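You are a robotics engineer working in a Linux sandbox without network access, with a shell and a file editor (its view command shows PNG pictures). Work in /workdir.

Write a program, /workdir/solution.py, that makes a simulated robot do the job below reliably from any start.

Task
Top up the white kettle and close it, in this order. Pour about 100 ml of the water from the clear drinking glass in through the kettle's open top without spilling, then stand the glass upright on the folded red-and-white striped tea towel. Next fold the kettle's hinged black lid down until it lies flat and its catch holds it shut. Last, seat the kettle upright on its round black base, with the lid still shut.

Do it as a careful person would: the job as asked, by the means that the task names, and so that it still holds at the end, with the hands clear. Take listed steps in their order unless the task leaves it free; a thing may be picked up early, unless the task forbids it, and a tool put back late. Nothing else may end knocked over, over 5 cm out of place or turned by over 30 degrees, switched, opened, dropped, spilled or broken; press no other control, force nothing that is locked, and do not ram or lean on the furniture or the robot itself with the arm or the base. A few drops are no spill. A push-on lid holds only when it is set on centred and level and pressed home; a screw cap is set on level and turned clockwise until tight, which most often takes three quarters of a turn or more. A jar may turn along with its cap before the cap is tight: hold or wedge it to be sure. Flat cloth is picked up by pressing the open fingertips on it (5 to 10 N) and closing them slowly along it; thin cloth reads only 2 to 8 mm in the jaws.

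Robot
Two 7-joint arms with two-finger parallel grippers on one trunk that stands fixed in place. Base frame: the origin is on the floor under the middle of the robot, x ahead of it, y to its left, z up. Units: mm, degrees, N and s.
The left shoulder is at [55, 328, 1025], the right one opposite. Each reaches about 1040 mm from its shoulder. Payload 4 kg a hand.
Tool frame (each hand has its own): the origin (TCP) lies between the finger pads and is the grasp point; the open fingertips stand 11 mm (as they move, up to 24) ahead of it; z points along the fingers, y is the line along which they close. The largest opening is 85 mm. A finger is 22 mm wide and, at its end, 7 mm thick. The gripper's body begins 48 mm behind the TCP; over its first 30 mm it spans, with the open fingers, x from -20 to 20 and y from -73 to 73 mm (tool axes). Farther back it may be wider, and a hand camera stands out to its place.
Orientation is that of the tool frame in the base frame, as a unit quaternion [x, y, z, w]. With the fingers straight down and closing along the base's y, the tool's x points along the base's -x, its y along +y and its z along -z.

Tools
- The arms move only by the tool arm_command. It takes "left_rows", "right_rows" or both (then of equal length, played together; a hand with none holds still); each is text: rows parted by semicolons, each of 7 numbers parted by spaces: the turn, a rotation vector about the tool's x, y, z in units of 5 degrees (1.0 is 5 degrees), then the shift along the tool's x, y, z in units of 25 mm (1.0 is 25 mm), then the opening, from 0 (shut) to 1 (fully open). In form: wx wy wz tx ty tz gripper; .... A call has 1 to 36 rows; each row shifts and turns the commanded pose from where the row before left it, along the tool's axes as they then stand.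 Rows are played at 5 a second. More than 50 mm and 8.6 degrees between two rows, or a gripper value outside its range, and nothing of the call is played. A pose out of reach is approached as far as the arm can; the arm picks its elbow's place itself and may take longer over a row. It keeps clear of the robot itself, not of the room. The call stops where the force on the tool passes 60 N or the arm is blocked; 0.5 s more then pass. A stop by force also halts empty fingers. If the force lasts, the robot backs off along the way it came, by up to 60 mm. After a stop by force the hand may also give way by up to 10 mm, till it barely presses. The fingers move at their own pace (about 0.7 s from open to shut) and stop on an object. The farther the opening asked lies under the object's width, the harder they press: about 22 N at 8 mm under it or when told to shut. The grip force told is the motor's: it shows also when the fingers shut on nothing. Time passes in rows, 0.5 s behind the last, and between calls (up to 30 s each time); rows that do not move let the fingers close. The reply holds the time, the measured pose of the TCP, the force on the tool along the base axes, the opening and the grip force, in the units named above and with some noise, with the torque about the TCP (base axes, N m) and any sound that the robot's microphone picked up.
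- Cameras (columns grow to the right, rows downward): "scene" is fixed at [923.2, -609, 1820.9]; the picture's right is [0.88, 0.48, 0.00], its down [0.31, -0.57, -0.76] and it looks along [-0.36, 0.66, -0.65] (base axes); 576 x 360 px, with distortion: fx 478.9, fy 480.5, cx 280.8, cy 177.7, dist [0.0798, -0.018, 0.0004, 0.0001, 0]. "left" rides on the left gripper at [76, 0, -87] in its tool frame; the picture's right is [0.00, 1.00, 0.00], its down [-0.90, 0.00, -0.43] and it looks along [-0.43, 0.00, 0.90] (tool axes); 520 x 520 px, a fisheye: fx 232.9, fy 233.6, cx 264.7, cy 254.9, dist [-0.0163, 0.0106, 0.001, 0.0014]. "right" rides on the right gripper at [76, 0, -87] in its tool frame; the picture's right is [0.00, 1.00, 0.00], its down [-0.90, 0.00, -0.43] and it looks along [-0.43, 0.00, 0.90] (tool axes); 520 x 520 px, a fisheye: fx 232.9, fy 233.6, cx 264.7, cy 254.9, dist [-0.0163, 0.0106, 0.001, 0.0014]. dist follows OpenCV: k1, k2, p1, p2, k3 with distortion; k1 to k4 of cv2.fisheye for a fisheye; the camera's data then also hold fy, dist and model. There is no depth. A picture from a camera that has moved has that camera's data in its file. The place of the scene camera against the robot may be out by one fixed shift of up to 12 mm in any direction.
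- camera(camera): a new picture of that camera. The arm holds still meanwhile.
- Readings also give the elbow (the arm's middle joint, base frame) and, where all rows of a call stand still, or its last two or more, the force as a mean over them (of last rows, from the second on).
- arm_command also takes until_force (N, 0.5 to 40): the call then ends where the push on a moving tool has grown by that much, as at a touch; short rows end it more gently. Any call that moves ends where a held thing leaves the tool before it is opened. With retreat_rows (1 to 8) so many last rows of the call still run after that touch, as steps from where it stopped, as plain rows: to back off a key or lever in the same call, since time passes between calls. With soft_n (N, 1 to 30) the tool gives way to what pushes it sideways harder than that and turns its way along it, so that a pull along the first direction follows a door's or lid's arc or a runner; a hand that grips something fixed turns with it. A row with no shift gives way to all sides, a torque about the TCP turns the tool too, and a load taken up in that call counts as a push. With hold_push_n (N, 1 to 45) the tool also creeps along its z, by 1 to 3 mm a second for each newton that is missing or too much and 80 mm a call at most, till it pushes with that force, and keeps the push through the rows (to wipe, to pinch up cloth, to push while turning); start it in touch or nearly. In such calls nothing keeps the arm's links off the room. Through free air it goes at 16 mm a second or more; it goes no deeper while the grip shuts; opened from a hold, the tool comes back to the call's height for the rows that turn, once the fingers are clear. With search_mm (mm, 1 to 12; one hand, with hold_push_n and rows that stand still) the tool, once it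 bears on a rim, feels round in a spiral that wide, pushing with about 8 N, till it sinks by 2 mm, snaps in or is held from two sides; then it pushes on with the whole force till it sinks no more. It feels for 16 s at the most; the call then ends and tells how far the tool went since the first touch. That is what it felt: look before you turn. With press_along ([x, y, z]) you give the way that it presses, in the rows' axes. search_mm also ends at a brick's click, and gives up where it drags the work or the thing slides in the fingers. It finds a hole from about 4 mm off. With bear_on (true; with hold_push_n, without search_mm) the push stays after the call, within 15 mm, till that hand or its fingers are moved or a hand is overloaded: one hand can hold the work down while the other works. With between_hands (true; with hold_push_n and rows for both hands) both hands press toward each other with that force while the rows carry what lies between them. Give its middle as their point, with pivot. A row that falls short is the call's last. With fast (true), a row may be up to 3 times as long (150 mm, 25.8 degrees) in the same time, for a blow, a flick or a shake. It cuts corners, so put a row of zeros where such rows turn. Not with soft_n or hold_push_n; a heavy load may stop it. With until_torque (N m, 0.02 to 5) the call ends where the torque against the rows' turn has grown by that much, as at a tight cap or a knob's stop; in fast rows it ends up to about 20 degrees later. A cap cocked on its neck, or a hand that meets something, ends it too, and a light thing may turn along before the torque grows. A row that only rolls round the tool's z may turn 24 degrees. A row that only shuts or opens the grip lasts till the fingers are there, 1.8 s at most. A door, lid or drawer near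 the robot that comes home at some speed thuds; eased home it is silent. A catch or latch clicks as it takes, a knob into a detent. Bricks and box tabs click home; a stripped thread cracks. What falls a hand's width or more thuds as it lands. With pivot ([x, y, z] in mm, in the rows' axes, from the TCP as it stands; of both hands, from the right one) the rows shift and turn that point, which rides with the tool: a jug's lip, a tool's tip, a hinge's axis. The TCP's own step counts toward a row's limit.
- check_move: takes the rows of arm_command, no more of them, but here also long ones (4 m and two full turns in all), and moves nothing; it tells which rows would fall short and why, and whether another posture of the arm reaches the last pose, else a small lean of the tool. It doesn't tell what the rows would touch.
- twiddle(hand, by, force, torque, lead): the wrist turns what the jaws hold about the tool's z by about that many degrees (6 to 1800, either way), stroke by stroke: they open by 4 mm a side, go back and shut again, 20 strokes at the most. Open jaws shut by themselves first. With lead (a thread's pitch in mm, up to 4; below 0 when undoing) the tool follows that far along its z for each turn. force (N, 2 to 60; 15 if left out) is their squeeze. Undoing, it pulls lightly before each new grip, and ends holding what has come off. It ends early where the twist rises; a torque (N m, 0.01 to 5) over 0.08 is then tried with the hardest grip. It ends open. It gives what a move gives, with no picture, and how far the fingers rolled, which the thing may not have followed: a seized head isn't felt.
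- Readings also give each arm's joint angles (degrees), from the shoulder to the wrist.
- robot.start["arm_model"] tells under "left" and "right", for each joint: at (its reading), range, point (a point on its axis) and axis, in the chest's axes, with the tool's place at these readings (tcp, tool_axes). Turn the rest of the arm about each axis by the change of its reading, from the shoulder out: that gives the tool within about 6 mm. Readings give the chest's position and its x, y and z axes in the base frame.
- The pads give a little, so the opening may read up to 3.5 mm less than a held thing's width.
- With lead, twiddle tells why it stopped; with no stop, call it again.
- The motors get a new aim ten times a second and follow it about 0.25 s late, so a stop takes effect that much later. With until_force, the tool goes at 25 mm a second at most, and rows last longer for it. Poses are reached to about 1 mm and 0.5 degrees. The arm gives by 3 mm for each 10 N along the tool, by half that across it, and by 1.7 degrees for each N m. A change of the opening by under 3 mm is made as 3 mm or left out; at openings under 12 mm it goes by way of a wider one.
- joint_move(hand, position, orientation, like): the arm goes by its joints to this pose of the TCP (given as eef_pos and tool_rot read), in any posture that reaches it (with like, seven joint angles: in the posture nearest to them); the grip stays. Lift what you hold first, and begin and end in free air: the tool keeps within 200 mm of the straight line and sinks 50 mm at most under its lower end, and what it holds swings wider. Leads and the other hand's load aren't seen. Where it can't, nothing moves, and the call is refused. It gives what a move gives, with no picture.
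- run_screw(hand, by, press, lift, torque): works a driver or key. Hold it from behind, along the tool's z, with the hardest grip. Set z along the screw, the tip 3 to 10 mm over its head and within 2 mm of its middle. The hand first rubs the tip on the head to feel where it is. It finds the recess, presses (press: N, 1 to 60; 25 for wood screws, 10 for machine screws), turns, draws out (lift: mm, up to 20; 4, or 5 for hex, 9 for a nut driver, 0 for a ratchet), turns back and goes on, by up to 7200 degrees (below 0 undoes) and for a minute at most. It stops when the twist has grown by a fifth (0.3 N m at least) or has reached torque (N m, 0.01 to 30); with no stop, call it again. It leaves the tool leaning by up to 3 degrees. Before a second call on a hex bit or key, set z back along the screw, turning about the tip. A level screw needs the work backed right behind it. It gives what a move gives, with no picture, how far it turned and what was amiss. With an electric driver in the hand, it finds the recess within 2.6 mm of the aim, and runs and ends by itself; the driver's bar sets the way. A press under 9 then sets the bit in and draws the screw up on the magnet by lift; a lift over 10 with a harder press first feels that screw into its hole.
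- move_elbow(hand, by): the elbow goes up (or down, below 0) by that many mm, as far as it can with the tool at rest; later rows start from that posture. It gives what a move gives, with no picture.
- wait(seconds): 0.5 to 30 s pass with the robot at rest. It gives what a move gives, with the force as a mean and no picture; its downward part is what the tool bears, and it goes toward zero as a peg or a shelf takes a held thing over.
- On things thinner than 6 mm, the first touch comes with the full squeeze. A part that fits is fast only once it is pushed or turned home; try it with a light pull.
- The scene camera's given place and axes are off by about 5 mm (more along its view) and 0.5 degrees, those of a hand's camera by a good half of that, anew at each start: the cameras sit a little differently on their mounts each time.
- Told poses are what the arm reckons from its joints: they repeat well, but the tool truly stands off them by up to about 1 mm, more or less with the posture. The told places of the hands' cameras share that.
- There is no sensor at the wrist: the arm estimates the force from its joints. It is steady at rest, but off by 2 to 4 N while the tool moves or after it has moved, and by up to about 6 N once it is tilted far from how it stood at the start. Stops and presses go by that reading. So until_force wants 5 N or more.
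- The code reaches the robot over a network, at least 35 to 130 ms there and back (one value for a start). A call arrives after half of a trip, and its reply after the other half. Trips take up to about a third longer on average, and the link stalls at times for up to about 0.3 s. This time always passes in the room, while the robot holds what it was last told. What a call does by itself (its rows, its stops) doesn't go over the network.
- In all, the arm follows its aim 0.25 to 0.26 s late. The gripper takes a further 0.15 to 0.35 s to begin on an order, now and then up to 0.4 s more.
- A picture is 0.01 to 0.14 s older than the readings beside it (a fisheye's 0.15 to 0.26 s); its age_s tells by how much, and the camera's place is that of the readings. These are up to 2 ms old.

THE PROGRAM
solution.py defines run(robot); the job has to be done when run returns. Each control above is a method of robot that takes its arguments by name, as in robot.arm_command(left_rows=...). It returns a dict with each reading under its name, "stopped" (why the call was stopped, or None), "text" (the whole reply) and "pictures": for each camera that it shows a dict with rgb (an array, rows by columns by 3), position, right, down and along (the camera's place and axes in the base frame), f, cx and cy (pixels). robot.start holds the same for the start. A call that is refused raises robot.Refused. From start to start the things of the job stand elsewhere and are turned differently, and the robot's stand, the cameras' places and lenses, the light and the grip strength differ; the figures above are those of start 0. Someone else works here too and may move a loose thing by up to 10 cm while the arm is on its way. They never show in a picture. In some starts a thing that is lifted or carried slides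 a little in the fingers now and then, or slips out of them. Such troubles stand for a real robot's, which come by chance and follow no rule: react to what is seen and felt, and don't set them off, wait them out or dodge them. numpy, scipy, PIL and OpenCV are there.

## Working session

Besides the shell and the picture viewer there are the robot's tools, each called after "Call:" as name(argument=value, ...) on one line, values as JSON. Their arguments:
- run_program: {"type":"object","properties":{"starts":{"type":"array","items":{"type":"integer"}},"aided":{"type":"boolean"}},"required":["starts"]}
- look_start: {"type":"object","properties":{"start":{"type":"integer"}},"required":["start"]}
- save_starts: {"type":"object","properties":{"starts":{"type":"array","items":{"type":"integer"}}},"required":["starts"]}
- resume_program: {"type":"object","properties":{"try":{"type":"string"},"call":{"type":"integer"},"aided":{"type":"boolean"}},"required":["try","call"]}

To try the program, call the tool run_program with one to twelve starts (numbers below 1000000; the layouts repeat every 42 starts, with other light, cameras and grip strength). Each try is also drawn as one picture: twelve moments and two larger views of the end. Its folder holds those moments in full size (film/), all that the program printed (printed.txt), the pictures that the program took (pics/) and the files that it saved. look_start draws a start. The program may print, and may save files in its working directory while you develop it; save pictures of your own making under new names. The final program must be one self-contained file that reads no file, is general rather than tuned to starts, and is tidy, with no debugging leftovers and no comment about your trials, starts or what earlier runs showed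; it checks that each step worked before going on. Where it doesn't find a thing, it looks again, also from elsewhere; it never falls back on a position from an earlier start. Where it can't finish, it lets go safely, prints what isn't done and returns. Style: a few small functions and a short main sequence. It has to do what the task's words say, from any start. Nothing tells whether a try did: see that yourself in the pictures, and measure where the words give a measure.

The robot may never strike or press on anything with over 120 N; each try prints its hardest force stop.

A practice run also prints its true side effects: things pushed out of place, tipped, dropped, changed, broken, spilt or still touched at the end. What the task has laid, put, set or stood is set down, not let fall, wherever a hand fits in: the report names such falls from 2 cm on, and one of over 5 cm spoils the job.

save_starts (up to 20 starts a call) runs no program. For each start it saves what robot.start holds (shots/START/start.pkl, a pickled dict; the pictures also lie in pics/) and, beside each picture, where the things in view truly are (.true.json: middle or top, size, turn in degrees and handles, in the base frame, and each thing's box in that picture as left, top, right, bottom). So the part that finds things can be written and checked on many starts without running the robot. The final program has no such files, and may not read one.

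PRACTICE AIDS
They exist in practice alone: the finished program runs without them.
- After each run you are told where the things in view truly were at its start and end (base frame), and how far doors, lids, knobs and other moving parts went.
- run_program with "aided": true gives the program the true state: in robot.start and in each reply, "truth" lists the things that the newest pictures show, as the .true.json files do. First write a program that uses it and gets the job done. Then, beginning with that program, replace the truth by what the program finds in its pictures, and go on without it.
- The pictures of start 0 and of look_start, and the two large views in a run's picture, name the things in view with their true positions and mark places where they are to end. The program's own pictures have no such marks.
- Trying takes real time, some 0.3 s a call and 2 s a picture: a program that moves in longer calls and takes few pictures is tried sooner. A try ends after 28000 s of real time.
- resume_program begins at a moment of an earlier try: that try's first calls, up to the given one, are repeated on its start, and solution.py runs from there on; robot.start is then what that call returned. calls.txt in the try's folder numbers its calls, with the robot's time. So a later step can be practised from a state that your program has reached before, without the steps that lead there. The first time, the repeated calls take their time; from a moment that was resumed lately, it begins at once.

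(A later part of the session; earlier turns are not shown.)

Call:
run_program(starts=[4211,4222,4225,4226,4227,4228,4229,4230,4231,4232], aided=true)

```text
start 4211: the program ran to its end; ended at 316 s after 238 calls; force stops 0; side effects: none; picture: runs/043_start4211/film.png
truly, at the start (base frame, mm): drinking glass middle [670.0, -66.0, 956.0], turned 63.0 degrees; kettle middle [840.0, 53.0, 1008.0], turned 97.0 degrees; folded tea towel middle [556.0, 152.0, 918.0], turned 6.0 degrees; kettle lid middle [837.0, 75.0, 1166.0], turned to 81.8 degrees (shut 0.0, open 82.0); kettle base top [880.0, 346.0, 927.0], turned 89.0 degrees
truly, at the end (base frame, mm): drinking glass middle [556.0, 149.0, 973.0], turned 93.0 degrees; kettle middle [857.0, 368.0, 1024.0], turned 139.0 degrees; folded tea towel middle [556.0, 152.0, 918.0], turned 6.0 degrees; kettle lid middle [878.0, 349.0, 1125.0], turned to -0.0 degrees (shut 0.0, open 82.0); kettle base top [880.0, 346.0, 927.0], turned 89.0 degrees; kettle base middle [880.0, 346.0, 921.0], turned 179.0 degrees; kettle base cord middle [957.0, 176.0, 968.0]; top kitchen unit drawer middle [725.0, 199.0, 787.0], slid to 0.0 (shut 0.0, open 475.0); kettle base plug middle [1088.0, 140.0, 1080.0], turned -90.0 degrees; empty condensed milk tin middle [1030.0, 30.0, 951.0], turned -180.0 degrees; washing-up liquid cap middle [1008.0, -69.0, 1091.0], turned -90.0 degrees; bottle of washing-up liquid middle [1008.0, -69.0, 1002.0], turned -90.0 degrees; second kitchen unit drawer middle [725.0, 199.0, 642.0], slid to 0.0 (shut 0.0, open 475.0)
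truly, parts that move: kettle lid turns from 0 (shut) to 82 (open) degrees: 81.8 at the start, -0 to 81.9 on the way, -0 at the end; kettle switch turns from 0 (shut) to 14 (open) degrees: 0 at the start, 0 to 0 on the way, 0 at the end; top kitchen unit drawer slides from 0 (shut) to 475 (open) mm: 0 at the start, 0 to 0 on the way, 0 at the end; second kitchen unit drawer slides from 0 (shut) to 475 (open) mm: 0 at the start, 0 to 0 on the way, 0 at the end; tap spout turns from 0 (shut) to 60 (open) degrees: 0 at the start, 0 to 0 on the way, 0 at the end
l w2 arrange [  0. -15.] unwind water 151 -> 54 seats [20. 20.] arrange [ 0. 45.] [161 click] seats [20. 20.] lift 15 short 0 off [ 1.1 -1.9 19.4] F13 final [-1.  -2.8]All done.
 END [1.9 0.4] z -1.0 tilt 0 cpu29

start 4222: the program ran to its end; ended at 394 s after 283 calls; force stops 0; side effects: none; picture: runs/043_start4222/film.png
truly, at the start (base frame, mm): drinking glass middle [535.0, 380.0, 956.0], turned -1.0 degrees; kettle middle [577.0, 609.0, 1008.0], turned 105.0 degrees; folded tea towel middle [339.0, 456.0, 918.0], turned 28.0 degrees; kettle lid middle [571.0, 630.0, 1166.0], turned to 81.8 degrees (shut 0.0, open 82.0); kettle base top [480.0, 868.0, 927.0], turned 34.0 degrees; top kitchen unit drawer middle [408.0, 618.0, 787.0], slid to 0.0 (shut 0.0, open 475.0)
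truly, at the end (base frame, mm): drinking glass middle [343.0, 456.0, 973.0], turned 1.0 degrees; kettle middle [461.0, 871.0, 1027.0], turned 174.0 degrees; folded tea towel middle [339.0, 456.0, 918.0], turned 28.0 degrees; kettle lid middle [487.0, 872.0, 1128.0], turned to -0.0 degrees (shut 0.0, open 82.0); kettle base cord middle [566.0, 818.0, 959.0]; kettle base middle [494.0, 864.0, 921.0], turned 132.0 degrees; kettle base plug middle [705.0, 833.0, 1080.0], turned -45.0 degrees; empty condensed milk tin middle [742.0, 714.0, 951.0], turned -135.0 degrees; top kitchen unit drawer middle [408.0, 618.0, 787.0], slid to 0.0 (shut 0.0, open 475.0); washing-up liquid cap middle [797.0, 629.0, 1091.0], turned -45.0 degrees; bottle of washing-up liquid middle [797.0, 629.0, 1002.0], turned -45.0 degrees
truly, parts that move: kettle lid turns from 0 (shut) to 82 (open) degrees: 81.8 at the start, -0 to 81.8 on the way, -0 at the end; top kitchen unit drawer slides from 0 (shut) to 475 (open) mm: 0 at the start, 0 to 0 on the way, 0 at the end; kettle switch turns from 0 (shut) to 14 (open) degrees: 0 at the start, 0 to 0 on the way, 0 at the end; tap spout turns from 0 (shut) to 60 (open) degrees: 0 at the start, 0 to 0 on the way, 0 at the end; second kitchen unit drawer slides from 0 (shut) to 475 (open) mm: 0 at the start, 0 to 0 on the way, 0 at the end
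 againl w2 unwind water 162 -> 61 seats [20. 20.] unwind [131 click] seats [20. 20.] unwind lift 14 short 0 ERR48 ba 7 off [-0.6  1.  23.7] F5 ERR52 ke 6/3 ERR54 ke 13/3 final [-4.  10.1] seats [20. 20.] ERR58 ke 13/3 ERR60 ke 11/4 lift 15 short 0 off [-0.3 -3.6 23.9] F5 ERR72 ke 11/3 final [-3.4  6.7]All done.
 END [ 1.7 -0.3] z 2.0 tilt 3 cpu47

start 4225: the program ran to its end; ended at 275 s after 194 calls; force stops 0; side effects: none; picture: runs/043_start4225/film.png
truly, at the start (base frame, mm): drinking glass middle [550.0, -88.0, 956.0], turned 119.0 degrees; kettle middle [791.0, -33.0, 1008.0], turned 74.0 degrees; folded tea towel middle [618.0, 363.0, 918.0], turned -79.0 degrees; kettle lid middle [796.0, -12.0, 1166.0], turned to 81.8 degrees (shut 0.0, open 82.0); kettle base top [953.0, 325.0, 927.0], turned -95.0 degrees
truly, at the end (base frame, mm): drinking glass middle [617.0, 357.0, 973.0], turned 131.0 degrees; kettle middle [939.0, 347.0, 1027.0], turned 120.0 degrees; folded tea towel middle [618.0, 363.0, 918.0], turned -79.0 degrees; kettle lid middle [947.0, 323.0, 1128.0], turned to -0.0 degrees (shut 0.0, open 82.0); kettle base middle [965.0, 315.0, 921.0], turned -13.0 degrees; kettle base cord middle [1029.0, 258.0, 957.0]; kettle base plug middle [1088.0, 140.0, 1080.0], turned -90.0 degrees; top kitchen unit drawer middle [725.0, 199.0, 787.0], slid to 0.0 (shut 0.0, open 475.0); empty condensed milk tin middle [1030.0, 30.0, 951.0], turned -180.0 degrees; washing-up liquid cap middle [1008.0, -69.0, 1091.0], turned -90.0 degrees; bottle of washing-up liquid middle [1008.0, -69.0, 1002.0], turned -90.0 degrees; second kitchen unit drawer middle [725.0, 199.0, 642.0], slid to 0.0 (shut 0.0, open 475.0)
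truly, parts that move: kettle lid turns from 0 (shut) to 82 (open) degrees: 81.8 at the start, -0 to 81.8 on the way, -0 at the end; kettle switch turns from 0 (shut) to 14 (open) degrees: 0 at the start, 0 to 0 on the way, 0 at the end; top kitchen unit drawer slides from 0 (shut) to 475 (open) mm: 0 at the start, 0 to 0 on the way, 0 at the end; tap spout turns from 0 (shut) to 60 (open) degrees: 0 at the start, 0 to 0 on the way, 0 at the end; second kitchen unit drawer slides from 0 (shut) to 475 (open) mm: 0 at the start, 0 to 0 on the way, 0 at the end
l w2 unwind water 182 -> 82 seats [-2. 12.] [115 click] seats [ 1. 12.] lift 14 short 15 off [-2.4  2.7 21.1] F3 ERR52 ke 5/4 ERR54 ke 6/4 final [-8.   4.4]All done.
 END [-3.7  3.1] z 2.0 tilt 3 cpu29

start 4226: the program ran to its end; ended at 286 s after 208 calls; force stops 0; side effects: none; picture: runs/043_start4226/film.png
truly, at the start (base frame, mm): drinking glass middle [455.0, -486.0, 956.0], turned -147.0 degrees; kettle middle [635.0, -585.0, 1008.0], turned -148.0 degrees; folded tea towel middle [544.0, -330.0, 918.0], turned -48.0 degrees; kettle lid middle [617.0, -597.0, 1166.0], turned to 81.8 degrees (shut 0.0, open 82.0); kettle base top [868.0, -479.0, 927.0], turned 178.0 degrees; kettle switch middle [564.0, -515.0, 932.0], turned to 0.0 degrees (shut 0.0, open 14.0); door lever middle [8.0, 660.0, 1021.0], turned to -0.0 degrees (shut 0.0, open 40.0); top kitchen unit drawer middle [618.0, -408.0, 787.0], slid to 0.0 (shut 0.0, open 475.0)
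truly, at the end (base frame, mm): drinking glass middle [544.0, -332.0, 973.0], turned 121.0 degrees; kettle middle [842.0, -494.0, 1024.0], turned -147.0 degrees; folded tea towel middle [544.0, -330.0, 918.0], turned -48.0 degrees; kettle lid middle [866.0, -479.0, 1125.0], turned to -0.0 degrees (shut 0.0, open 82.0); kettle switch middle [769.0, -426.0, 948.0], turned to 0.0 degrees (shut 0.0, open 14.0); kettle base middle [868.0, -479.0, 921.0], turned -93.0 degrees; kettle base cord middle [878.0, -612.0, 953.0]; kettle base plug middle [833.0, -705.0, 1080.0], turned -135.0 degrees; door lever middle [8.0, 660.0, 1021.0], turned to -0.0 degrees (shut 0.0, open 40.0); empty condensed milk tin middle [714.0, -742.0, 951.0], turned 135.0 degrees
truly, parts that move: kettle lid turns from 0 (shut) to 82 (open) degrees: 81.8 at the start, -0 to 81.8 on the way, -0 at the end; kettle switch turns from 0 (shut) to 14 (open) degrees: 0 at the start, 0 to 0 on the way, 0 at the end; door lever turns from 0 (shut) to 40 (open) degrees: -0 at the start, -0 to -0 on the way, -0 at the end; top kitchen unit drawer slides from 0 (shut) to 475 (open) mm: 0 at the start, 0 to 0 on the way, 0 at the end; second kitchen unit drawer slides from 0 (shut) to 475 (open) mm: 0 at the start, 0 to 0 on the way, 0 at the end; tap spout turns from 0 (shut) to 60 (open) degrees: 0 at the start, 0 to 0 on the way, 0 at the end
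r w2 unwind regrasp water 157 -> 58 seats [20. 20.] [137 click] seats [20. 20.] lift 15 short 0 UNSEEN52 ba off [ 2.1  0.6 17.9] F16 final [-0.2  3.9]All done.
 END [1.7 3. ] z -1.0 tilt 0 cpu27

start 4227: the program ran to its end; ended at 409 s after 276 calls; force stops 0; side effects: none; picture: runs/043_start4227/film.png
truly, at the start (base frame, mm): drinking glass middle [913.0, -94.0, 956.0], turned 20.0 degrees; kettle middle [844.0, 81.0, 1008.0], turned -177.0 degrees; folded tea towel middle [570.0, 314.0, 918.0], turned -165.0 degrees; kettle lid middle [822.0, 80.0, 1166.0], turned to 81.8 degrees (shut 0.0, open 82.0); kettle base top [953.0, 324.0, 927.0], turned -107.0 degrees
truly, at the end (base frame, mm): drinking glass middle [573.0, 312.0, 973.0], turned 50.0 degrees; kettle middle [936.0, 353.0, 1024.0], turned 121.0 degrees; folded tea towel middle [570.0, 314.0, 918.0], turned -165.0 degrees; kettle lid middle [951.0, 329.0, 1125.0], turned to -0.0 degrees (shut 0.0, open 82.0); kettle base middle [953.0, 324.0, 921.0], turned -17.0 degrees; kettle base cord middle [1048.0, 277.0, 962.0]; kettle base plug middle [1088.0, 140.0, 1080.0], turned -90.0 degrees; top kitchen unit drawer middle [725.0, 199.0, 787.0], slid to 0.0 (shut 0.0, open 475.0); empty condensed milk tin middle [1030.0, 30.0, 951.0], turned -180.0 degrees; washing-up liquid cap middle [1008.0, -69.0, 1091.0], turned -90.0 degrees; bottle of washing-up liquid middle [1008.0, -69.0, 1002.0], turned -90.0 degrees; second kitchen unit drawer middle [725.0, 199.0, 642.0], slid to 0.0 (shut 0.0, open 475.0)
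truly, parts that move: kettle lid turns from 0 (shut) to 82 (open) degrees: 81.8 at the start, -0 to 81.9 on the way, -0 at the end; kettle switch turns from 0 (shut) to 14 (open) degrees: 0 at the start, 0 to 0 on the way, 0 at the end; top kitchen unit drawer slides from 0 (shut) to 475 (open) mm: 0 at the start, 0 to 0 on the way, 0 at the end; tap spout turns from 0 (shut) to 60 (open) degrees: 0 at the start, 0 to 0 on the way, 0 at the end; second kitchen unit drawer slides from 0 (shut) to 475 (open) mm: 0 at the start, 0 to 0 on the way, 0 at the end; tap lever turns from 0 (shut) to 40 (open) degrees: -0 at the start, -0 to -0 on the way, -0 at the end
 againl w2 arrange [  0. -45.] arrange [  0. -45.] unwind ERR18 gl 7 ERR22 ke 5/0 water 160 -> 61 seats [-2. 12.] [194 click] seats [-2. 12.] ERR48 ke 5/0 lift 16 short 0 off [ 2.   1.8 20.6] F9 ERR60 ke 6/1 final [-0.4  1.4]All done.
 END [-0.   0.7] z -1.0 tilt 0 cpu43

start 4228: the program ran to its end; ended at 333 s after 235 calls; force stops 0; side effects: none; picture: runs/043_start4228/film.png
truly, at the start (base frame, mm): drinking glass middle [603.0, -60.0, 956.0], turned -107.0 degrees; kettle middle [868.0, 70.0, 1008.0], turned -92.0 degrees; folded tea towel middle [613.0, 208.0, 918.0], turned -32.0 degrees; kettle lid middle [868.0, 48.0, 1166.0], turned to 81.8 degrees (shut 0.0, open 82.0); kettle base top [867.0, 369.0, 927.0], turned 171.0 degrees
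truly, at the end (base frame, mm): drinking glass middle [614.0, 207.0, 973.0], turned -107.0 degrees; kettle middle [859.0, 336.0, 1024.0], turned -105.0 degrees; folded tea towel middle [613.0, 208.0, 918.0], turned -32.0 degrees; kettle lid middle [867.0, 363.0, 1125.0], turned to -0.0 degrees (shut 0.0, open 82.0); kettle base top [867.0, 369.0, 927.0], turned 171.0 degrees; kettle switch middle [760.0, 338.0, 948.0], turned to 0.0 degrees (shut 0.0, open 14.0); kettle base middle [867.0, 369.0, 921.0], turned -99.0 degrees; top kitchen unit drawer middle [725.0, 199.0, 787.0], slid to 0.0 (shut 0.0, open 475.0); kettle base cord middle [1019.0, 215.0, 946.0]; kettle base plug middle [1088.0, 140.0, 1080.0], turned -90.0 degrees; empty condensed milk tin middle [1030.0, 30.0, 951.0], turned -180.0 degrees; second kitchen unit drawer middle [725.0, 199.0, 642.0], slid to 0.0 (shut 0.0, open 475.0)
truly, parts that move: kettle lid turns from 0 (shut) to 82 (open) degrees: 81.8 at the start, -0 to 81.9 on the way, -0 at the end; kettle switch turns from 0 (shut) to 14 (open) degrees: 0 at the start, 0 to 0 on the way, 0 at the end; top kitchen unit drawer slides from 0 (shut) to 475 (open) mm: 0 at the start, 0 to 0 on the way, 0 at the end; tap spout turns from 0 (shut) to 60 (open) degrees: 0 at the start, 0 to 0 on the way, 0 at the end; second kitchen unit drawer slides from 0 (shut) to 475 (open) mm: 0 at the start, 0 to 0 on the way, 0 at the end
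 againl w2 unwind water 159 -> 59 seats [ 20. -45.] arrange [  0. -15.] [156 click] seats [ 20. -45.] lift 18 short 0 UNSEEN52 ba UNSEEN54 ba ERR54 ke 5/2 off [ 2.   0.9 19.1] F11 final [-0.7 -2.2]All done.
 END [ 0.5 -1.1] z -1.0 tilt 0 cpu38

start 4229: the program ran to its end; ended at 413 s after 303 calls; force stops 0; side effects: none; picture: runs/043_start4229/film.png
truly, at the start (base frame, mm): drinking glass middle [777.0, -70.0, 956.0], turned -91.0 degrees; kettle middle [893.0, 109.0, 1008.0], turned -102.0 degrees; folded tea towel middle [662.0, 445.0, 918.0], turned 31.0 degrees; kettle lid middle [889.0, 88.0, 1166.0], turned to 81.8 degrees (shut 0.0, open 82.0); kettle base top [921.0, 383.0, 927.0], turned 86.0 degrees
truly, at the end (base frame, mm): drinking glass middle [665.0, 441.0, 973.0], turned -76.0 degrees; kettle middle [907.0, 418.0, 1024.0], turned 128.0 degrees; folded tea towel middle [662.0, 445.0, 918.0], turned 31.0 degrees; kettle lid middle [924.0, 396.0, 1125.0], turned to -0.0 degrees (shut 0.0, open 82.0); kettle base top [926.0, 393.0, 927.0], turned 88.0 degrees; kettle base middle [926.0, 393.0, 921.0], turned 178.0 degrees; kettle base cord middle [1004.0, 227.0, 972.0]; top kitchen unit drawer middle [775.0, 249.0, 787.0], slid to 0.0 (shut 0.0, open 475.0); kettle base plug middle [1138.0, 190.0, 1080.0], turned -90.0 degrees; empty condensed milk tin middle [1080.0, 80.0, 951.0], turned -180.0 degrees; washing-up liquid cap middle [1058.0, -19.0, 1091.0], turned -90.0 degrees; bottle of washing-up liquid middle [1058.0, -19.0, 1002.0], turned -90.0 degrees; second kitchen unit drawer middle [775.0, 249.0, 642.0], slid to 0.0 (shut 0.0, open 475.0)
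truly, parts that move: kettle lid turns from 0 (shut) to 82 (open) degrees: 81.8 at the start, -0 to 81.9 on the way, -0 at the end; kettle switch turns from 0 (shut) to 14 (open) degrees: 0 at the start, 0 to 0.7 on the way, 0 at the end; top kitchen unit drawer slides from 0 (shut) to 475 (open) mm: 0 at the start, 0 to 0 on the way, 0 at the end; second kitchen unit drawer slides from 0 (shut) to 475 (open) mm: 0 at the start, 0 to 0 on the way, 0 at the end; tap spout turns from 0 (shut) to 60 (open) degrees: 0 at the start, 0 to 0 on the way, 0 at the end
 againl w2 ODD bottle [571.1 100. ] ODD tin [481.1  80. ] unwind ERR14 ke 5/0 water 203 -> 103 seats [16. 20.] arrange [  0. -45.] arrange [  0. -45.] arrange [  0. -45.] [225 click] seats [16. 20.] lift 15 short 0 off [ 1.1 -0.  20.3] F7 final [0.1 0.1]All done.
 END [ 1.3 -1. ] z -1.0 tilt 0 cpu43

start 4230: the program ran to its end; ended at 341 s after 245 calls; force stops 0; side effects: none; picture: runs/043_start4230/film.png
truly, at the start (base frame, mm): drinking glass middle [594.0, -36.0, 956.0], turned -6.0 degrees; kettle middle [819.0, 106.0, 1008.0], turned -169.0 degrees; folded tea towel middle [599.0, 393.0, 918.0], turned 21.0 degrees; kettle lid middle [798.0, 101.0, 1166.0], turned to 81.8 degrees (shut 0.0, open 82.0); kettle base top [845.0, 345.0, 927.0], turned 92.0 degrees
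truly, at the end (base frame, mm): drinking glass middle [599.0, 388.0, 973.0], turned 83.0 degrees; kettle middle [833.0, 317.0, 1024.0], turned -107.0 degrees; folded tea towel middle [599.0, 393.0, 918.0], turned 21.0 degrees; kettle lid middle [842.0, 344.0, 1125.0], turned to -0.0 degrees (shut 0.0, open 82.0); kettle base top [845.0, 345.0, 927.0], turned 92.0 degrees; kettle switch middle [734.0, 323.0, 948.0], turned to 0.0 degrees (shut 0.0, open 14.0); kettle base middle [845.0, 345.0, 921.0], turned -178.0 degrees; kettle base cord middle [947.0, 182.0, 972.0]; top kitchen unit drawer middle [725.0, 199.0, 787.0], slid to 0.0 (shut 0.0, open 475.0); kettle base plug middle [1088.0, 140.0, 1080.0], turned -90.0 degrees; empty condensed milk tin middle [1030.0, 30.0, 951.0], turned -180.0 degrees; second kitchen unit drawer middle [725.0, 199.0, 642.0], slid to 0.0 (shut 0.0, open 475.0)
truly, parts that move: kettle lid turns from 0 (shut) to 82 (open) degrees: 81.8 at the start, -0 to 81.9 on the way, -0 at the end; kettle switch turns from 0 (shut) to 14 (open) degrees: 0 at the start, 0 to 0 on the way, 0 at the end; top kitchen unit drawer slides from 0 (shut) to 475 (open) mm: 0 at the start, 0 to 0 on the way, 0 at the end; tap spout turns from 0 (shut) to 60 (open) degrees: 0 at the start, 0 to 0 on the way, 0 at the end; second kitchen unit drawer slides from 0 (shut) to 475 (open) mm: 0 at the start, 0 to 0 on the way, 0 at the end
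 againl w2 arrange [ 0. 60.] unwind water 177 -> 77 seats [20. 20.] [166 click] seats [20. 20.] lift 15 short 0 off [-0.  -0.2 17.2] F13 final [-2.7  1.2]All done.
 END [-2.4  3.6] z -1.0 tilt 0 cpu40

start 4231: the program ran to its end; ended at 435 s after 313 calls; force stops 0; side effects: none; picture: runs/043_start4231/film.png
truly, at the start (base frame, mm): drinking glass middle [687.0, 63.0, 956.0], turned 147.0 degrees; kettle middle [879.0, 109.0, 1008.0], turned 92.0 degrees; folded tea towel middle [612.0, 436.0, 918.0], turned 98.0 degrees; kettle lid middle [877.0, 131.0, 1166.0], turned to 81.8 degrees (shut 0.0, open 82.0); kettle base top [921.0, 426.0, 927.0], turned 176.0 degrees
truly, at the end (base frame, mm): drinking glass middle [611.0, 431.0, 973.0], turned 177.0 degrees; kettle middle [923.0, 396.0, 1024.0], turned -90.0 degrees; folded tea towel middle [612.0, 436.0, 918.0], turned 98.0 degrees; kettle lid middle [924.0, 424.0, 1125.0], turned to -0.0 degrees (shut 0.0, open 82.0); kettle base top [921.0, 426.0, 927.0], turned 176.0 degrees; kettle switch middle [827.0, 371.0, 948.0], turned to 0.0 degrees (shut 0.0, open 14.0); kettle base middle [921.0, 426.0, 921.0], turned -94.0 degrees; kettle base cord middle [1047.0, 271.0, 944.0]; top kitchen unit drawer middle [725.0, 249.0, 787.0], slid to 0.0 (shut 0.0, open 475.0); kettle base plug middle [1088.0, 190.0, 1080.0], turned -90.0 degrees; empty condensed milk tin middle [1030.0, 80.0, 951.0], turned 180.0 degrees; washing-up liquid cap middle [1008.0, -19.0, 1091.0], turned -90.0 degrees; bottle of washing-up liquid middle [1008.0, -19.0, 1002.0], turned -90.0 degrees
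truly, parts that move: kettle lid turns from 0 (shut) to 82 (open) degrees: 81.8 at the start, -0 to 82 on the way, -0 at the end; kettle switch turns from 0 (shut) to 14 (open) degrees: 0 at the start, 0 to 0 on the way, 0 at the end; top kitchen unit drawer slides from 0 (shut) to 475 (open) mm: 0 at the start, 0 to 0 on the way, 0 at the end; tap spout turns from 0 (shut) to 60 (open) degrees: 0 at the start, 0 to 0 on the way, 0 at the end; second kitchen unit drawer slides from 0 (shut) to 475 (open) mm: 0 at the start, 0 to 0 on the way, 0 at the end
 againl w2 unwind water 196 -> 94 seats [ 12. -58.] arrange [ 0. 60.] arrange [60. -0.] unwind arrange [ 0. 60.] [226 click] seats [ 12. -59.] lift 14 short 0 ERR62 ke 5/1 off [-0.1  0.1 17.1] F12 ERR66 ke 7/0 final [-0.1 -2.9]All done.
 END [2. 3.] z -1.0 tilt 0 cpu44

start 4232: the program ran to its end; ended at 305 s after 213 calls; force stops 0; side effects: none; picture: runs/043_start4232/film.png
truly, at the start (base frame, mm): drinking glass middle [633.0, 96.0, 956.0], turned 98.0 degrees; kettle middle [871.0, 106.0, 1008.0], turned -96.0 degrees; folded tea towel middle [627.0, 275.0, 918.0], turned 128.0 degrees; kettle lid middle [869.0, 84.0, 1166.0], turned to 81.8 degrees (shut 0.0, open 82.0); kettle base top [906.0, 335.0, 927.0], turned 13.0 degrees
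truly, at the end (base frame, mm): drinking glass middle [628.0, 274.0, 973.0], turned 69.0 degrees; kettle middle [909.0, 300.0, 1029.0], turned -106.0 degrees; folded tea towel middle [627.0, 275.0, 918.0], turned 128.0 degrees; kettle lid middle [919.0, 331.0, 1128.0], turned to -0.0 degrees (shut 0.0, open 82.0); kettle switch middle [807.0, 300.0, 956.0], turned to 0.0 degrees (shut 0.0, open 14.0); kettle base cord middle [955.0, 255.0, 960.0]; kettle base middle [916.0, 326.0, 921.0], turned 99.0 degrees; top kitchen unit drawer middle [725.0, 249.0, 787.0], slid to 0.0 (shut 0.0, open 475.0); kettle base plug middle [1088.0, 190.0, 1080.0], turned -90.0 degrees; empty condensed milk tin middle [1030.0, 80.0, 951.0], turned -180.0 degrees; washing-up liquid cap middle [1008.0, -19.0, 1091.0], turned -90.0 degrees; bottle of washing-up liquid middle [1008.0, -19.0, 1002.0], turned -90.0 degrees; second kitchen unit drawer middle [725.0, 249.0, 642.0], slid to 0.0 (shut 0.0, open 475.0)
truly, parts that move: kettle lid turns from 0 (shut) to 82 (open) degrees: 81.8 at the start, -0 to 81.8 on the way, -0 at the end; kettle switch turns from 0 (shut) to 14 (open) degrees: 0 at the start, 0 to 0 on the way, 0 at the end; top kitchen unit drawer slides from 0 (shut) to 475 (open) mm: 0 at the start, 0 to 0 on the way, 0 at the end; tap spout turns from 0 (shut) to 60 (open) degrees: 0 at the start, 0 to 0 on the way, 0 at the end; second kitchen unit drawer slides from 0 (shut) to 475 (open) mm: 0 at the start, 0 to 0 on the way, 0 at the end
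 againl w2 unwind water 189 -> 88 seats [20. 20.] [138 click] UNSEEN36 ke seats [20. 20.] lift 16 short 0 UNSEEN48 ba ERR48 ba 6 UNSEEN50 ba ERR50 ba 8 off [ 5.2 -1.7 24.9] F6 ERR52 ke 6/3 final [0.2 4.3]All done.
 END [-0.1  1.8] z 4.0 tilt 3 cpu40
```

Call:
run_program(starts=[4233,4234,4235,4236,4237,4238,4239,4240,4241], aided=true)

```text
start 4233: the program ran to its end; ended at 422 s after 291 calls; force stops 0; side effects: none; picture: runs/044_start4233/film.png
truly, at the start (base frame, mm): drinking glass middle [669.0, -95.0, 956.0], turned -72.0 degrees; kettle middle [893.0, 59.0, 1008.0], turned -102.0 degrees; folded tea towel middle [615.0, 358.0, 918.0], turned -76.0 degrees; kettle lid middle [889.0, 38.0, 1166.0], turned to 81.8 degrees (shut 0.0, open 82.0); kettle base top [916.0, 377.0, 927.0], turned 180.0 degrees
truly, at the end (base frame, mm): drinking glass middle [612.0, 355.0, 973.0], turned -52.0 degrees; kettle middle [915.0, 349.0, 1024.0], turned -93.0 degrees; folded tea towel middle [615.0, 358.0, 918.0], turned -76.0 degrees; kettle lid middle [917.0, 377.0, 1125.0], turned to -0.0 degrees (shut 0.0, open 82.0); kettle base top [916.0, 377.0, 927.0], turned 180.0 degrees; kettle switch middle [817.0, 331.0, 948.0], turned to 0.0 degrees (shut 0.0, open 14.0); kettle base middle [916.0, 377.0, 921.0], turned -90.0 degrees; top kitchen unit drawer middle [775.0, 199.0, 787.0], slid to 0.0 (shut 0.0, open 475.0); kettle base cord middle [1071.0, 232.0, 949.0]; kettle base plug middle [1138.0, 140.0, 1080.0], turned -90.0 degrees; empty condensed milk tin middle [1080.0, 30.0, 951.0], turned -180.0 degrees; second kitchen unit drawer middle [775.0, 199.0, 642.0], slid to 0.0 (shut 0.0, open 475.0)
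truly, parts that move: kettle lid turns from 0 (shut) to 82 (open) degrees: 81.8 at the start, -0 to 81.9 on the way, -0 at the end; kettle switch turns from 0 (shut) to 14 (open) degrees: 0 at the start, 0 to 0 on the way, 0 at the end; top kitchen unit drawer slides from 0 (shut) to 475 (open) mm: 0 at the start, 0 to 0 on the way, 0 at the end; second kitchen unit drawer slides from 0 (shut) to 475 (open) mm: 0 at the start, 0 to 0 on the way, 0 at the end
 againl w2 unwind water 160 -> 62 seats [ 20. -56.] arrange [  0. -45.] arrange [60.  0.] arrange [ 0. 15.] [207 click] UNSEEN48 ke seats [ 20. -56.] lift 13 short 0 UNSEEN58 ba ERR60 ke 6/0 UNSEEN62 ba ERR62 ke 6/1 off [ 0.7  0.7 17.1] F16 ERR64 ke 5/1 final [-1.8  2.5]All done.
 END [0.7 5. ] z -1.0 tilt 0 cpu48

start 4234: the program ran to its end; ended at 351 s after 256 calls; force stops 0; side effects: none; picture: runs/044_start4234/film.png
truly, at the start (base frame, mm): drinking glass middle [631.0, 44.0, 956.0], turned 105.0 degrees; kettle middle [832.0, -9.0, 1008.0], turned 123.0 degrees; folded tea towel middle [614.0, 380.0, 918.0], turned 158.0 degrees; kettle lid middle [819.0, 9.0, 1166.0], turned to 81.8 degrees (shut 0.0, open 82.0); kettle base top [952.0, 325.0, 927.0], turned 34.0 degrees
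truly, at the end (base frame, mm): drinking glass middle [613.0, 375.0, 973.0], turned 155.0 degrees; kettle middle [935.0, 351.0, 1024.0], turned 122.0 degrees; folded tea towel middle [614.0, 380.0, 918.0], turned 158.0 degrees; kettle lid middle [949.0, 327.0, 1125.0], turned to -0.0 degrees (shut 0.0, open 82.0); kettle base cord middle [962.0, 213.0, 978.0]; kettle base middle [952.0, 325.0, 921.0], turned 124.0 degrees; kettle base plug middle [1088.0, 140.0, 1080.0], turned -90.0 degrees; top kitchen unit drawer middle [725.0, 199.0, 787.0], slid to 0.0 (shut 0.0, open 475.0); empty condensed milk tin middle [1030.0, 30.0, 951.0], turned -180.0 degrees; washing-up liquid cap middle [1008.0, -69.0, 1091.0], turned -90.0 degrees; bottle of washing-up liquid middle [1008.0, -69.0, 1002.0], turned -90.0 degrees
truly, parts that move: kettle lid turns from 0 (shut) to 82 (open) degrees: 81.8 at the start, -0 to 81.9 on the way, -0 at the end; kettle switch turns from 0 (shut) to 14 (open) degrees: 0 at the start, 0 to 0 on the way, 0 at the end; top kitchen unit drawer slides from 0 (shut) to 475 (open) mm: 0 at the start, 0 to 0 on the way, 0 at the end; second kitchen unit drawer slides from 0 (shut) to 475 (open) mm: 0 at the start, 0 to 0 on the way, 0 at the end; tap spout turns from 0 (shut) to 60 (open) degrees: 0 at the start, 0 to 0 on the way, 0 at the end
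l w2 arrange [  0. -45.] ERR12 gl 9 ERR16 gl 5 water 190 -> 89 ERR34 gl 6 seats [ 5. 12.] arrange [ 0. 15.] [166 click] seats [ 5. 12.] lift 15 short 0 ERR54 ke 6/1 ERR56 ke 6/2 off [ 1.5  3.3 16.4] F16 ERR60 ke 9/1 final [-3.3 -6.7]All done.
 END [ 0.5 -2. ] z -1.0 tilt 0 cpu30

start 4235: the program ran to its end; ended at 447 s after 326 calls; force stops 0; side effects: none; picture: runs/044_start4235/film.png
truly, at the start (base frame, mm): drinking glass middle [610.0, -55.0, 956.0], turned 144.0 degrees; kettle middle [861.0, 76.0, 1008.0], turned -89.0 degrees; folded tea towel middle [591.0, 442.0, 918.0], turned -112.0 degrees; kettle lid middle [862.0, 54.0, 1166.0], turned to 81.8 degrees (shut 0.0, open 82.0); kettle base top [953.0, 375.0, 927.0], turned -83.0 degrees
truly, at the end (base frame, mm): drinking glass middle [583.0, 436.0, 973.0], turned 174.0 degrees; kettle middle [944.0, 390.0, 1027.0], turned 125.0 degrees; folded tea towel middle [591.0, 442.0, 918.0], turned -112.0 degrees; kettle lid middle [953.0, 366.0, 1129.0], turned to -0.0 degrees (shut 0.0, open 82.0); kettle base cord middle [1024.0, 309.0, 957.0]; kettle base middle [969.0, 357.0, 921.0], turned -4.0 degrees; kettle base plug middle [1088.0, 190.0, 1080.0], turned -90.0 degrees; empty condensed milk tin middle [1030.0, 80.0, 951.0], turned -180.0 degrees; top kitchen unit drawer middle [725.0, 249.0, 787.0], slid to 0.0 (shut 0.0, open 475.0); washing-up liquid cap middle [1008.0, -19.0, 1091.0], turned -90.0 degrees; bottle of washing-up liquid middle [1008.0, -19.0, 1002.0], turned -90.0 degrees
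truly, parts that move: kettle lid turns from 0 (shut) to 82 (open) degrees: 81.8 at the start, -0 to 82 on the way, -0 at the end; kettle switch turns from 0 (shut) to 14 (open) degrees: 0 at the start, 0 to 0 on the way, 0 at the end; top kitchen unit drawer slides from 0 (shut) to 475 (open) mm: 0 at the start, 0 to 0 on the way, 0 at the end; second kitchen unit drawer slides from 0 (shut) to 475 (open) mm: 0 at the start, 0 to 0 on the way, 0 at the end; tap spout turns from 0 (shut) to 60 (open) degrees: 0 at the start, 0 to 0 on the way, 0 at the end
l w2 unwind water 168 -> 69 seats [ 2. 12.] arrange [  0. -45.] arrange [  0. -45.] arrange [  0. -45.] unwind [220 click] ERR46 ke 5/0 seats [ 2. 12.] unwind ERR52 ke 5/1 lift 16 short 15 cannot cannot ERR58 ke 6/2 ERR60 ke 6/2 off [ 4.4  3.6 23.3] F6 ERR64 ke 8/5 ERR66 ke 6/4 final [-4.9  6.1]All done.
 END [0.9 6.7] z 2.0 tilt 4 cpu41

start 4236: the program ran to its end; ended at 316 s after 215 calls; force stops 0; side effects: none; picture: runs/044_start4236/film.png
truly, at the start (base frame, mm): drinking glass middle [387.0, -359.0, 956.0], turned -87.0 degrees; kettle middle [603.0, -590.0, 1008.0], turned -147.0 degrees; folded tea towel middle [574.0, -286.0, 918.0], turned -105.0 degrees; kettle lid middle [585.0, -602.0, 1166.0], turned to 81.8 degrees (shut 0.0, open 82.0); kettle base top [868.0, -479.0, 927.0], turned -137.0 degrees; kettle switch middle [530.0, -522.0, 932.0], turned to 0.0 degrees (shut 0.0, open 14.0); top kitchen unit drawer middle [618.0, -408.0, 787.0], slid to 0.0 (shut 0.0, open 475.0); door lever middle [8.0, 660.0, 1021.0], turned to -0.0 degrees (shut 0.0, open 40.0); kettle base middle [868.0, -479.0, 921.0], turned -47.0 degrees
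truly, at the end (base frame, mm): drinking glass middle [573.0, -286.0, 973.0], turned 162.0 degrees; kettle middle [847.0, -502.0, 1027.0], turned -145.0 degrees; folded tea towel middle [574.0, -286.0, 918.0], turned -105.0 degrees; kettle lid middle [863.0, -488.0, 1130.0], turned to -0.0 degrees (shut 0.0, open 82.0); kettle switch middle [779.0, -436.0, 946.0], turned to 0.0 degrees (shut 0.0, open 14.0); kettle base middle [872.0, -498.0, 921.0], turned -51.0 degrees; kettle base cord middle [878.0, -578.0, 958.0]; top kitchen unit drawer middle [618.0, -408.0, 787.0], slid to 0.0 (shut 0.0, open 475.0); kettle base plug middle [833.0, -705.0, 1080.0], turned -135.0 degrees; door lever middle [8.0, 660.0, 1021.0], turned to -0.0 degrees (shut 0.0, open 40.0); empty condensed milk tin middle [714.0, -742.0, 951.0], turned 135.0 degrees
truly, parts that move: kettle lid turns from 0 (shut) to 82 (open) degrees: 81.8 at the start, -0 to 81.8 on the way, -0 at the end; kettle switch turns from 0 (shut) to 14 (open) degrees: 0 at the start, 0 to 0 on the way, 0 at the end; top kitchen unit drawer slides from 0 (shut) to 475 (open) mm: 0 at the start, 0 to 0 on the way, 0 at the end; door lever turns from 0 (shut) to 40 (open) degrees: -0 at the start, -0 to -0 on the way, -0 at the end; tap spout turns from 0 (shut) to 60 (open) degrees: 0 at the start, 0 to 0 on the way, 0 at the end; tap lever turns from 0 (shut) to 40 (open) degrees: -0 at the start, -0 to -0 on the way, -0 at the end; second kitchen unit drawer slides from 0 (shut) to 475 (open) mm: 0 at the start, 0 to 0 on the way, 0 at the end
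 againr w2 ERR6 gl 6 unwind ERR14 gl 6 water 183 -> 82 seats [20. 20.] [137 click] seats [20. 20.] lift 13 short 0 UNSEEN48 ba ERR48 ba 9 UNSEEN50 ba ERR50 ba 12 off [ 4.8 -5.6 24. ] F11 UNSEEN52 ba ERR52 ba 13 UNSEEN54 ba ERR54 ba 14 off [ 3.4 -0.3 24.1] F10 ERR56 ke 10/5 ERR58 ke 8/5 ERR60 ba 7 final [4.7 5.3]All done.
 END [ 8.9 17.1] z 2.0 tilt 5 cpu45

start 4237: the program ran to its end; ended at 322 s after 236 calls; force stops 0; side effects: none; picture: runs/044_start4237/film.png
truly, at the start (base frame, mm): drinking glass middle [524.0, -38.0, 956.0], turned 148.0 degrees; kettle middle [804.0, -37.0, 1008.0], turned -173.0 degrees; folded tea towel middle [627.0, 389.0, 918.0], turned 137.0 degrees; kettle lid middle [782.0, -40.0, 1166.0], turned to 81.8 degrees (shut 0.0, open 82.0); kettle base top [903.0, 405.0, 927.0], turned -168.0 degrees
truly, at the end (base frame, mm): drinking glass middle [638.0, 379.0, 973.0], turned -113.0 degrees; kettle middle [893.0, 374.0, 1024.0], turned -103.0 degrees; folded tea towel middle [627.0, 389.0, 918.0], turned 137.0 degrees; kettle lid middle [900.0, 401.0, 1125.0], turned to -0.0 degrees (shut 0.0, open 82.0); kettle base top [903.0, 405.0, 927.0], turned -168.0 degrees; kettle switch middle [794.0, 373.0, 948.0], turned to 0.0 degrees (shut 0.0, open 14.0); kettle base middle [903.0, 405.0, 921.0], turned -78.0 degrees; top kitchen unit drawer middle [725.0, 249.0, 787.0], slid to 0.0 (shut 0.0, open 475.0); kettle base cord middle [1043.0, 277.0, 945.0]; kettle base plug middle [1088.0, 190.0, 1080.0], turned -90.0 degrees; empty condensed milk tin middle [1030.0, 80.0, 951.0], turned -180.0 degrees; washing-up liquid cap middle [1008.0, -19.0, 1091.0], turned -90.0 degrees; bottle of washing-up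 liquid middle [1008.0, -19.0, 1002.0], turned -90.0 degrees; second kitchen unit drawer middle [725.0, 249.0, 642.0], slid to 0.0 (shut 0.0, open 475.0)
truly, parts that move: kettle lid turns from 0 (shut) to 82 (open) degrees: 81.8 at the start, -0 to 82 on the way, -0 at the end; kettle switch turns from 0 (shut) to 14 (open) degrees: 0 at the start, 0 to 0 on the way, 0 at the end; top kitchen unit drawer slides from 0 (shut) to 475 (open) mm: 0 at the start, 0 to 0 on the way, 0 at the end; second kitchen unit drawer slides from 0 (shut) to 475 (open) mm: 0 at the start, 0 to 0 on the way, 0 at the end; tap spout turns from 0 (shut) to 60 (open) degrees: 0 at the start, 0 to 0 on the way, 0 at the end; tap lever turns from 0 (shut) to 40 (open) degrees: -0 at the start, -0 to -0 on the way, -0 at the end
l w2 arrange [ 0. 45.] unwind water 200 -> 97 seats [20. 16.] [159 click] seats [20. 16.] lift 16 short 0 off [ 0.3 -0.7 17. ] F15 final [-2.2  0. ]All done.
 END [-2.6  1.2] z -1.0 tilt 0 cpu30

start 4238: the program ran to its end; ended at 438 s after 329 calls; force stops 0; side effects: none; picture: runs/044_start4238/film.png
truly, at the start (base frame, mm): drinking glass middle [902.0, -114.0, 956.0], turned -77.0 degrees; kettle middle [856.0, 117.0, 1008.0], turned -2.0 degrees; folded tea towel middle [598.0, 216.0, 918.0], turned -31.0 degrees; kettle lid middle [878.0, 117.0, 1166.0], turned to 81.8 degrees (shut 0.0, open 82.0); kettle base top [818.0, 327.0, 927.0], turned -177.0 degrees
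truly, at the end (base frame, mm): drinking glass middle [594.0, 200.0, 973.0], turned -51.0 degrees; kettle middle [812.0, 294.0, 1024.0], turned -104.0 degrees; folded tea towel middle [598.0, 216.0, 918.0], turned -31.0 degrees; kettle lid middle [819.0, 322.0, 1125.0], turned to -0.0 degrees (shut 0.0, open 82.0); kettle base top [818.0, 327.0, 927.0], turned -177.0 degrees; kettle switch middle [712.0, 294.0, 948.0], turned to 0.0 degrees (shut 0.0, open 14.0); kettle base middle [818.0, 327.0, 921.0], turned -87.0 degrees; top kitchen unit drawer middle [725.0, 199.0, 787.0], slid to 0.0 (shut 0.0, open 475.0); kettle base cord middle [1001.0, 206.0, 948.0]; kettle base plug middle [1088.0, 140.0, 1080.0], turned -90.0 degrees; second kitchen unit drawer middle [725.0, 199.0, 642.0], slid to 0.0 (shut 0.0, open 475.0); empty condensed milk tin middle [1030.0, 30.0, 951.0], turned -180.0 degrees
truly, parts that move: kettle lid turns from 0 (shut) to 82 (open) degrees: 81.8 at the start, -0 to 81.9 on the way, -0 at the end; kettle switch turns from 0 (shut) to 14 (open) degrees: 0 at the start, 0 to 0 on the way, 0 at the end; top kitchen unit drawer slides from 0 (shut) to 475 (open) mm: 0 at the start, 0 to 0 on the way, 0 at the end; tap spout turns from 0 (shut) to 60 (open) degrees: 0 at the start, 0 to 0 on the way, 0 at the end; tap lever turns from 0 (shut) to 40 (open) degrees: -0 at the start, -0 to -0 on the way, -0 at the end; second kitchen unit drawer slides from 0 (shut) to 475 (open) mm: 0 at the start, 0 to 0 on the way, 0 at the end
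l w2 MOVED6 to 93 ERR6 to 96 unwind MOVED10 to 92 water 192 -> 94 seats [20. 20.] arrange [  0. -26.] unwind arrange [  0. -38.] arrange [  0. -45.] unwind [235 click] unwind seats [20. 20.] lift 14 short 0 off [ 2.6  0.4 18. ] F16 final [ 1.  -0.4]All done.
 END [ 2. -1.] z -1.0 tilt 0 cpu39

start 4239: the program ran to its end; ended at 337 s after 250 calls; force stops 0; side effects: none; picture: runs/044_start4239/film.png
truly, at the start (base frame, mm): drinking glass middle [535.0, -100.0, 956.0], turned 31.0 degrees; kettle middle [760.0, 28.0, 1008.0], turned -4.0 degrees; folded tea towel middle [695.0, 361.0, 918.0], turned 104.0 degrees; kettle lid middle [782.0, 27.0, 1166.0], turned to 81.8 degrees (shut 0.0, open 82.0); kettle base top [928.0, 339.0, 927.0], turned -180.0 degrees
truly, at the end (base frame, mm): drinking glass middle [688.0, 337.0, 973.0], turned 39.0 degrees; kettle middle [906.0, 366.0, 1024.0], turned 136.0 degrees; folded tea towel middle [695.0, 361.0, 918.0], turned 104.0 degrees; kettle lid middle [926.0, 346.0, 1125.0], turned to -0.0 degrees (shut 0.0, open 82.0); kettle base middle [928.0, 339.0, 921.0], turned -90.0 degrees; kettle base cord middle [1052.0, 198.0, 942.0]; kettle base plug middle [1088.0, 140.0, 1080.0], turned -90.0 degrees; top kitchen unit drawer middle [725.0, 199.0, 787.0], slid to 0.0 (shut 0.0, open 475.0); empty condensed milk tin middle [1030.0, 30.0, 951.0], turned -180.0 degrees; washing-up liquid cap middle [1008.0, -69.0, 1091.0], turned -90.0 degrees; bottle of washing-up liquid middle [1008.0, -69.0, 1002.0], turned -90.0 degrees; second kitchen unit drawer middle [725.0, 199.0, 642.0], slid to 0.0 (shut 0.0, open 475.0)
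truly, parts that move: kettle lid turns from 0 (shut) to 82 (open) degrees: 81.8 at the start, -0 to 81.9 on the way, -0 at the end; kettle switch turns from 0 (shut) to 14 (open) degrees: 0 at the start, 0 to 14 on the way, 0 at the end; top kitchen unit drawer slides from 0 (shut) to 475 (open) mm: 0 at the start, 0 to 0 on the way, 0 at the end; second kitchen unit drawer slides from 0 (shut) to 475 (open) mm: 0 at the start, 0 to 0 on the way, 0 at the end
l w2 unwind MOVED8 to 20 ERR8 to 23 water 188 -> 85 ERR30 to 23 seats [12. 18.] arrange [ 0. 60.] [155 click] seats [12. 19.] lift 15 short 0 [217 click] ERR52 ke 22/25 [220 click] ERR54 ke 2/21 off [16.7 36.  22.6] F-0 ERR56 ke 1/19 ERR58 ke 1/19 off [ 1.1  2.2 17.8] F4 ERR62 ke 7/2 final [-1.6 -2.6]All done.
 END [1.7 4.1] z -1.0 tilt 0 cpu38

start 4240: the program ran to its end; ended at 331 s after 236 calls; force stops 0; side effects: none; picture: runs/044_start4240/film.png
truly, at the start (base frame, mm): drinking glass middle [653.0, 95.0, 956.0], turned -63.0 degrees; kettle middle [863.0, 25.0, 1008.0], turned -86.0 degrees; folded tea towel middle [581.0, 317.0, 918.0], turned -84.0 degrees; kettle lid middle [865.0, 3.0, 1166.0], turned to 81.8 degrees (shut 0.0, open 82.0); kettle base top [804.0, 339.0, 927.0], turned 174.0 degrees
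truly, at the end (base frame, mm): drinking glass middle [581.0, 300.0, 973.0], turned -71.0 degrees; kettle middle [804.0, 307.0, 1024.0], turned -92.0 degrees; folded tea towel middle [581.0, 317.0, 918.0], turned -84.0 degrees; kettle lid middle [805.0, 335.0, 1125.0], turned to -0.0 degrees (shut 0.0, open 82.0); kettle base top [804.0, 339.0, 927.0], turned 174.0 degrees; kettle switch middle [706.0, 287.0, 948.0], turned to 0.0 degrees (shut 0.0, open 14.0); kettle base middle [804.0, 339.0, 921.0], turned -96.0 degrees; top kitchen unit drawer middle [725.0, 199.0, 787.0], slid to 0.0 (shut 0.0, open 475.0); kettle base cord middle [990.0, 207.0, 951.0]; kettle base plug middle [1088.0, 140.0, 1080.0], turned -90.0 degrees; second kitchen unit drawer middle [725.0, 199.0, 642.0], slid to 0.0 (shut 0.0, open 475.0)
truly, parts that move: kettle lid turns from 0 (shut) to 82 (open) degrees: 81.8 at the start, -0 to 81.9 on the way, -0 at the end; kettle switch turns from 0 (shut) to 14 (open) degrees: 0 at the start, 0 to 0 on the way, 0 at the end; top kitchen unit drawer slides from 0 (shut) to 475 (open) mm: 0 at the start, 0 to 0 on the way, 0 at the end; second kitchen unit drawer slides from 0 (shut) to 475 (open) mm: 0 at the start, 0 to 0 on the way, 0 at the end; tap spout turns from 0 (shut) to 60 (open) degrees: 0 at the start, 0 to 0 on the way, 0 at the end
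l w2 unwind water 155 -> 62 seats [ 20. -35.] arrange [  0. -30.] [136 click] unwind seats [ 20. -35.] unwind lift 14 short 0 UNSEEN50 ba off [ 2.   1.3 17.6] F14 final [0.5 0.3]All done.
 END [1.2 1. ] z -1.0 tilt 0 cpu33

start 4241: the program ran to its end; ended at 467 s after 348 calls; force stops 0; side effects: none; picture: runs/044_start4241/film.png
truly, at the start (base frame, mm): drinking glass middle [537.0, 2.0, 956.0], turned 83.0 degrees; kettle middle [817.0, 163.0, 1008.0], turned -99.0 degrees; folded tea towel middle [655.0, 443.0, 918.0], turned -125.0 degrees; kettle lid middle [815.0, 141.0, 1166.0], turned to 81.8 degrees (shut 0.0, open 82.0); kettle base top [953.0, 375.0, 927.0], turned -82.0 degrees; kettle switch middle [718.0, 154.0, 932.0], turned to 0.0 degrees (shut 0.0, open 14.0)
truly, at the end (base frame, mm): drinking glass middle [647.0, 426.0, 973.0], turned 93.0 degrees; kettle middle [952.0, 379.0, 1027.0], turned 133.0 degrees; folded tea towel middle [655.0, 443.0, 918.0], turned -125.0 degrees; kettle lid middle [964.0, 358.0, 1129.0], turned to -0.0 degrees (shut 0.0, open 82.0); kettle base cord middle [1027.0, 306.0, 956.0]; kettle base middle [977.0, 355.0, 921.0], turned -6.0 degrees; kettle base plug middle [1088.0, 190.0, 1080.0], turned -90.0 degrees; empty condensed milk tin middle [1030.0, 80.0, 951.0], turned -180.0 degrees; washing-up liquid cap middle [1008.0, -19.0, 1091.0], turned -90.0 degrees; top kitchen unit drawer middle [725.0, 249.0, 787.0], slid to 0.0 (shut 0.0, open 475.0); bottle of washing-up liquid middle [1008.0, -19.0, 1002.0], turned -90.0 degrees
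truly, parts that move: kettle lid turns from 0 (shut) to 82 (open) degrees: 81.8 at the start, -0 to 82 on the way, -0 at the end; kettle switch turns from 0 (shut) to 14 (open) degrees: 0 at the start, 0 to 0 on the way, 0 at the end; top kitchen unit drawer slides from 0 (shut) to 475 (open) mm: 0 at the start, 0 to 0 on the way, 0 at the end; second kitchen unit drawer slides from 0 (shut) to 475 (open) mm: 0 at the start, 0 to 0 on the way, 0 at the end
l w2 unwind MOVED8 bo 35 water 189 -> 90 seats [ 1. 12.] arrange [  0. -53.] unwind MOVED34 bo 25 arrange [  0. -60.] [234 click] seats [ 2. 12.] lift 14 short 15 ERR58 ke 6/2 ERR60 ke 6/3 ERR62 ke 8/3 off [-3.8  6.6 15.6] F2 ERR64 ke 7/3 off [ 2.7  6.2 19.2] F11 off [-0.2  2.7 19.2] F7 ERR76 ke 8/5 ERR78 ke 6/4 final [-0.8 -0.1]All done.
 END [4.5 0.2] z 2.0 tilt 4 cpu48
```

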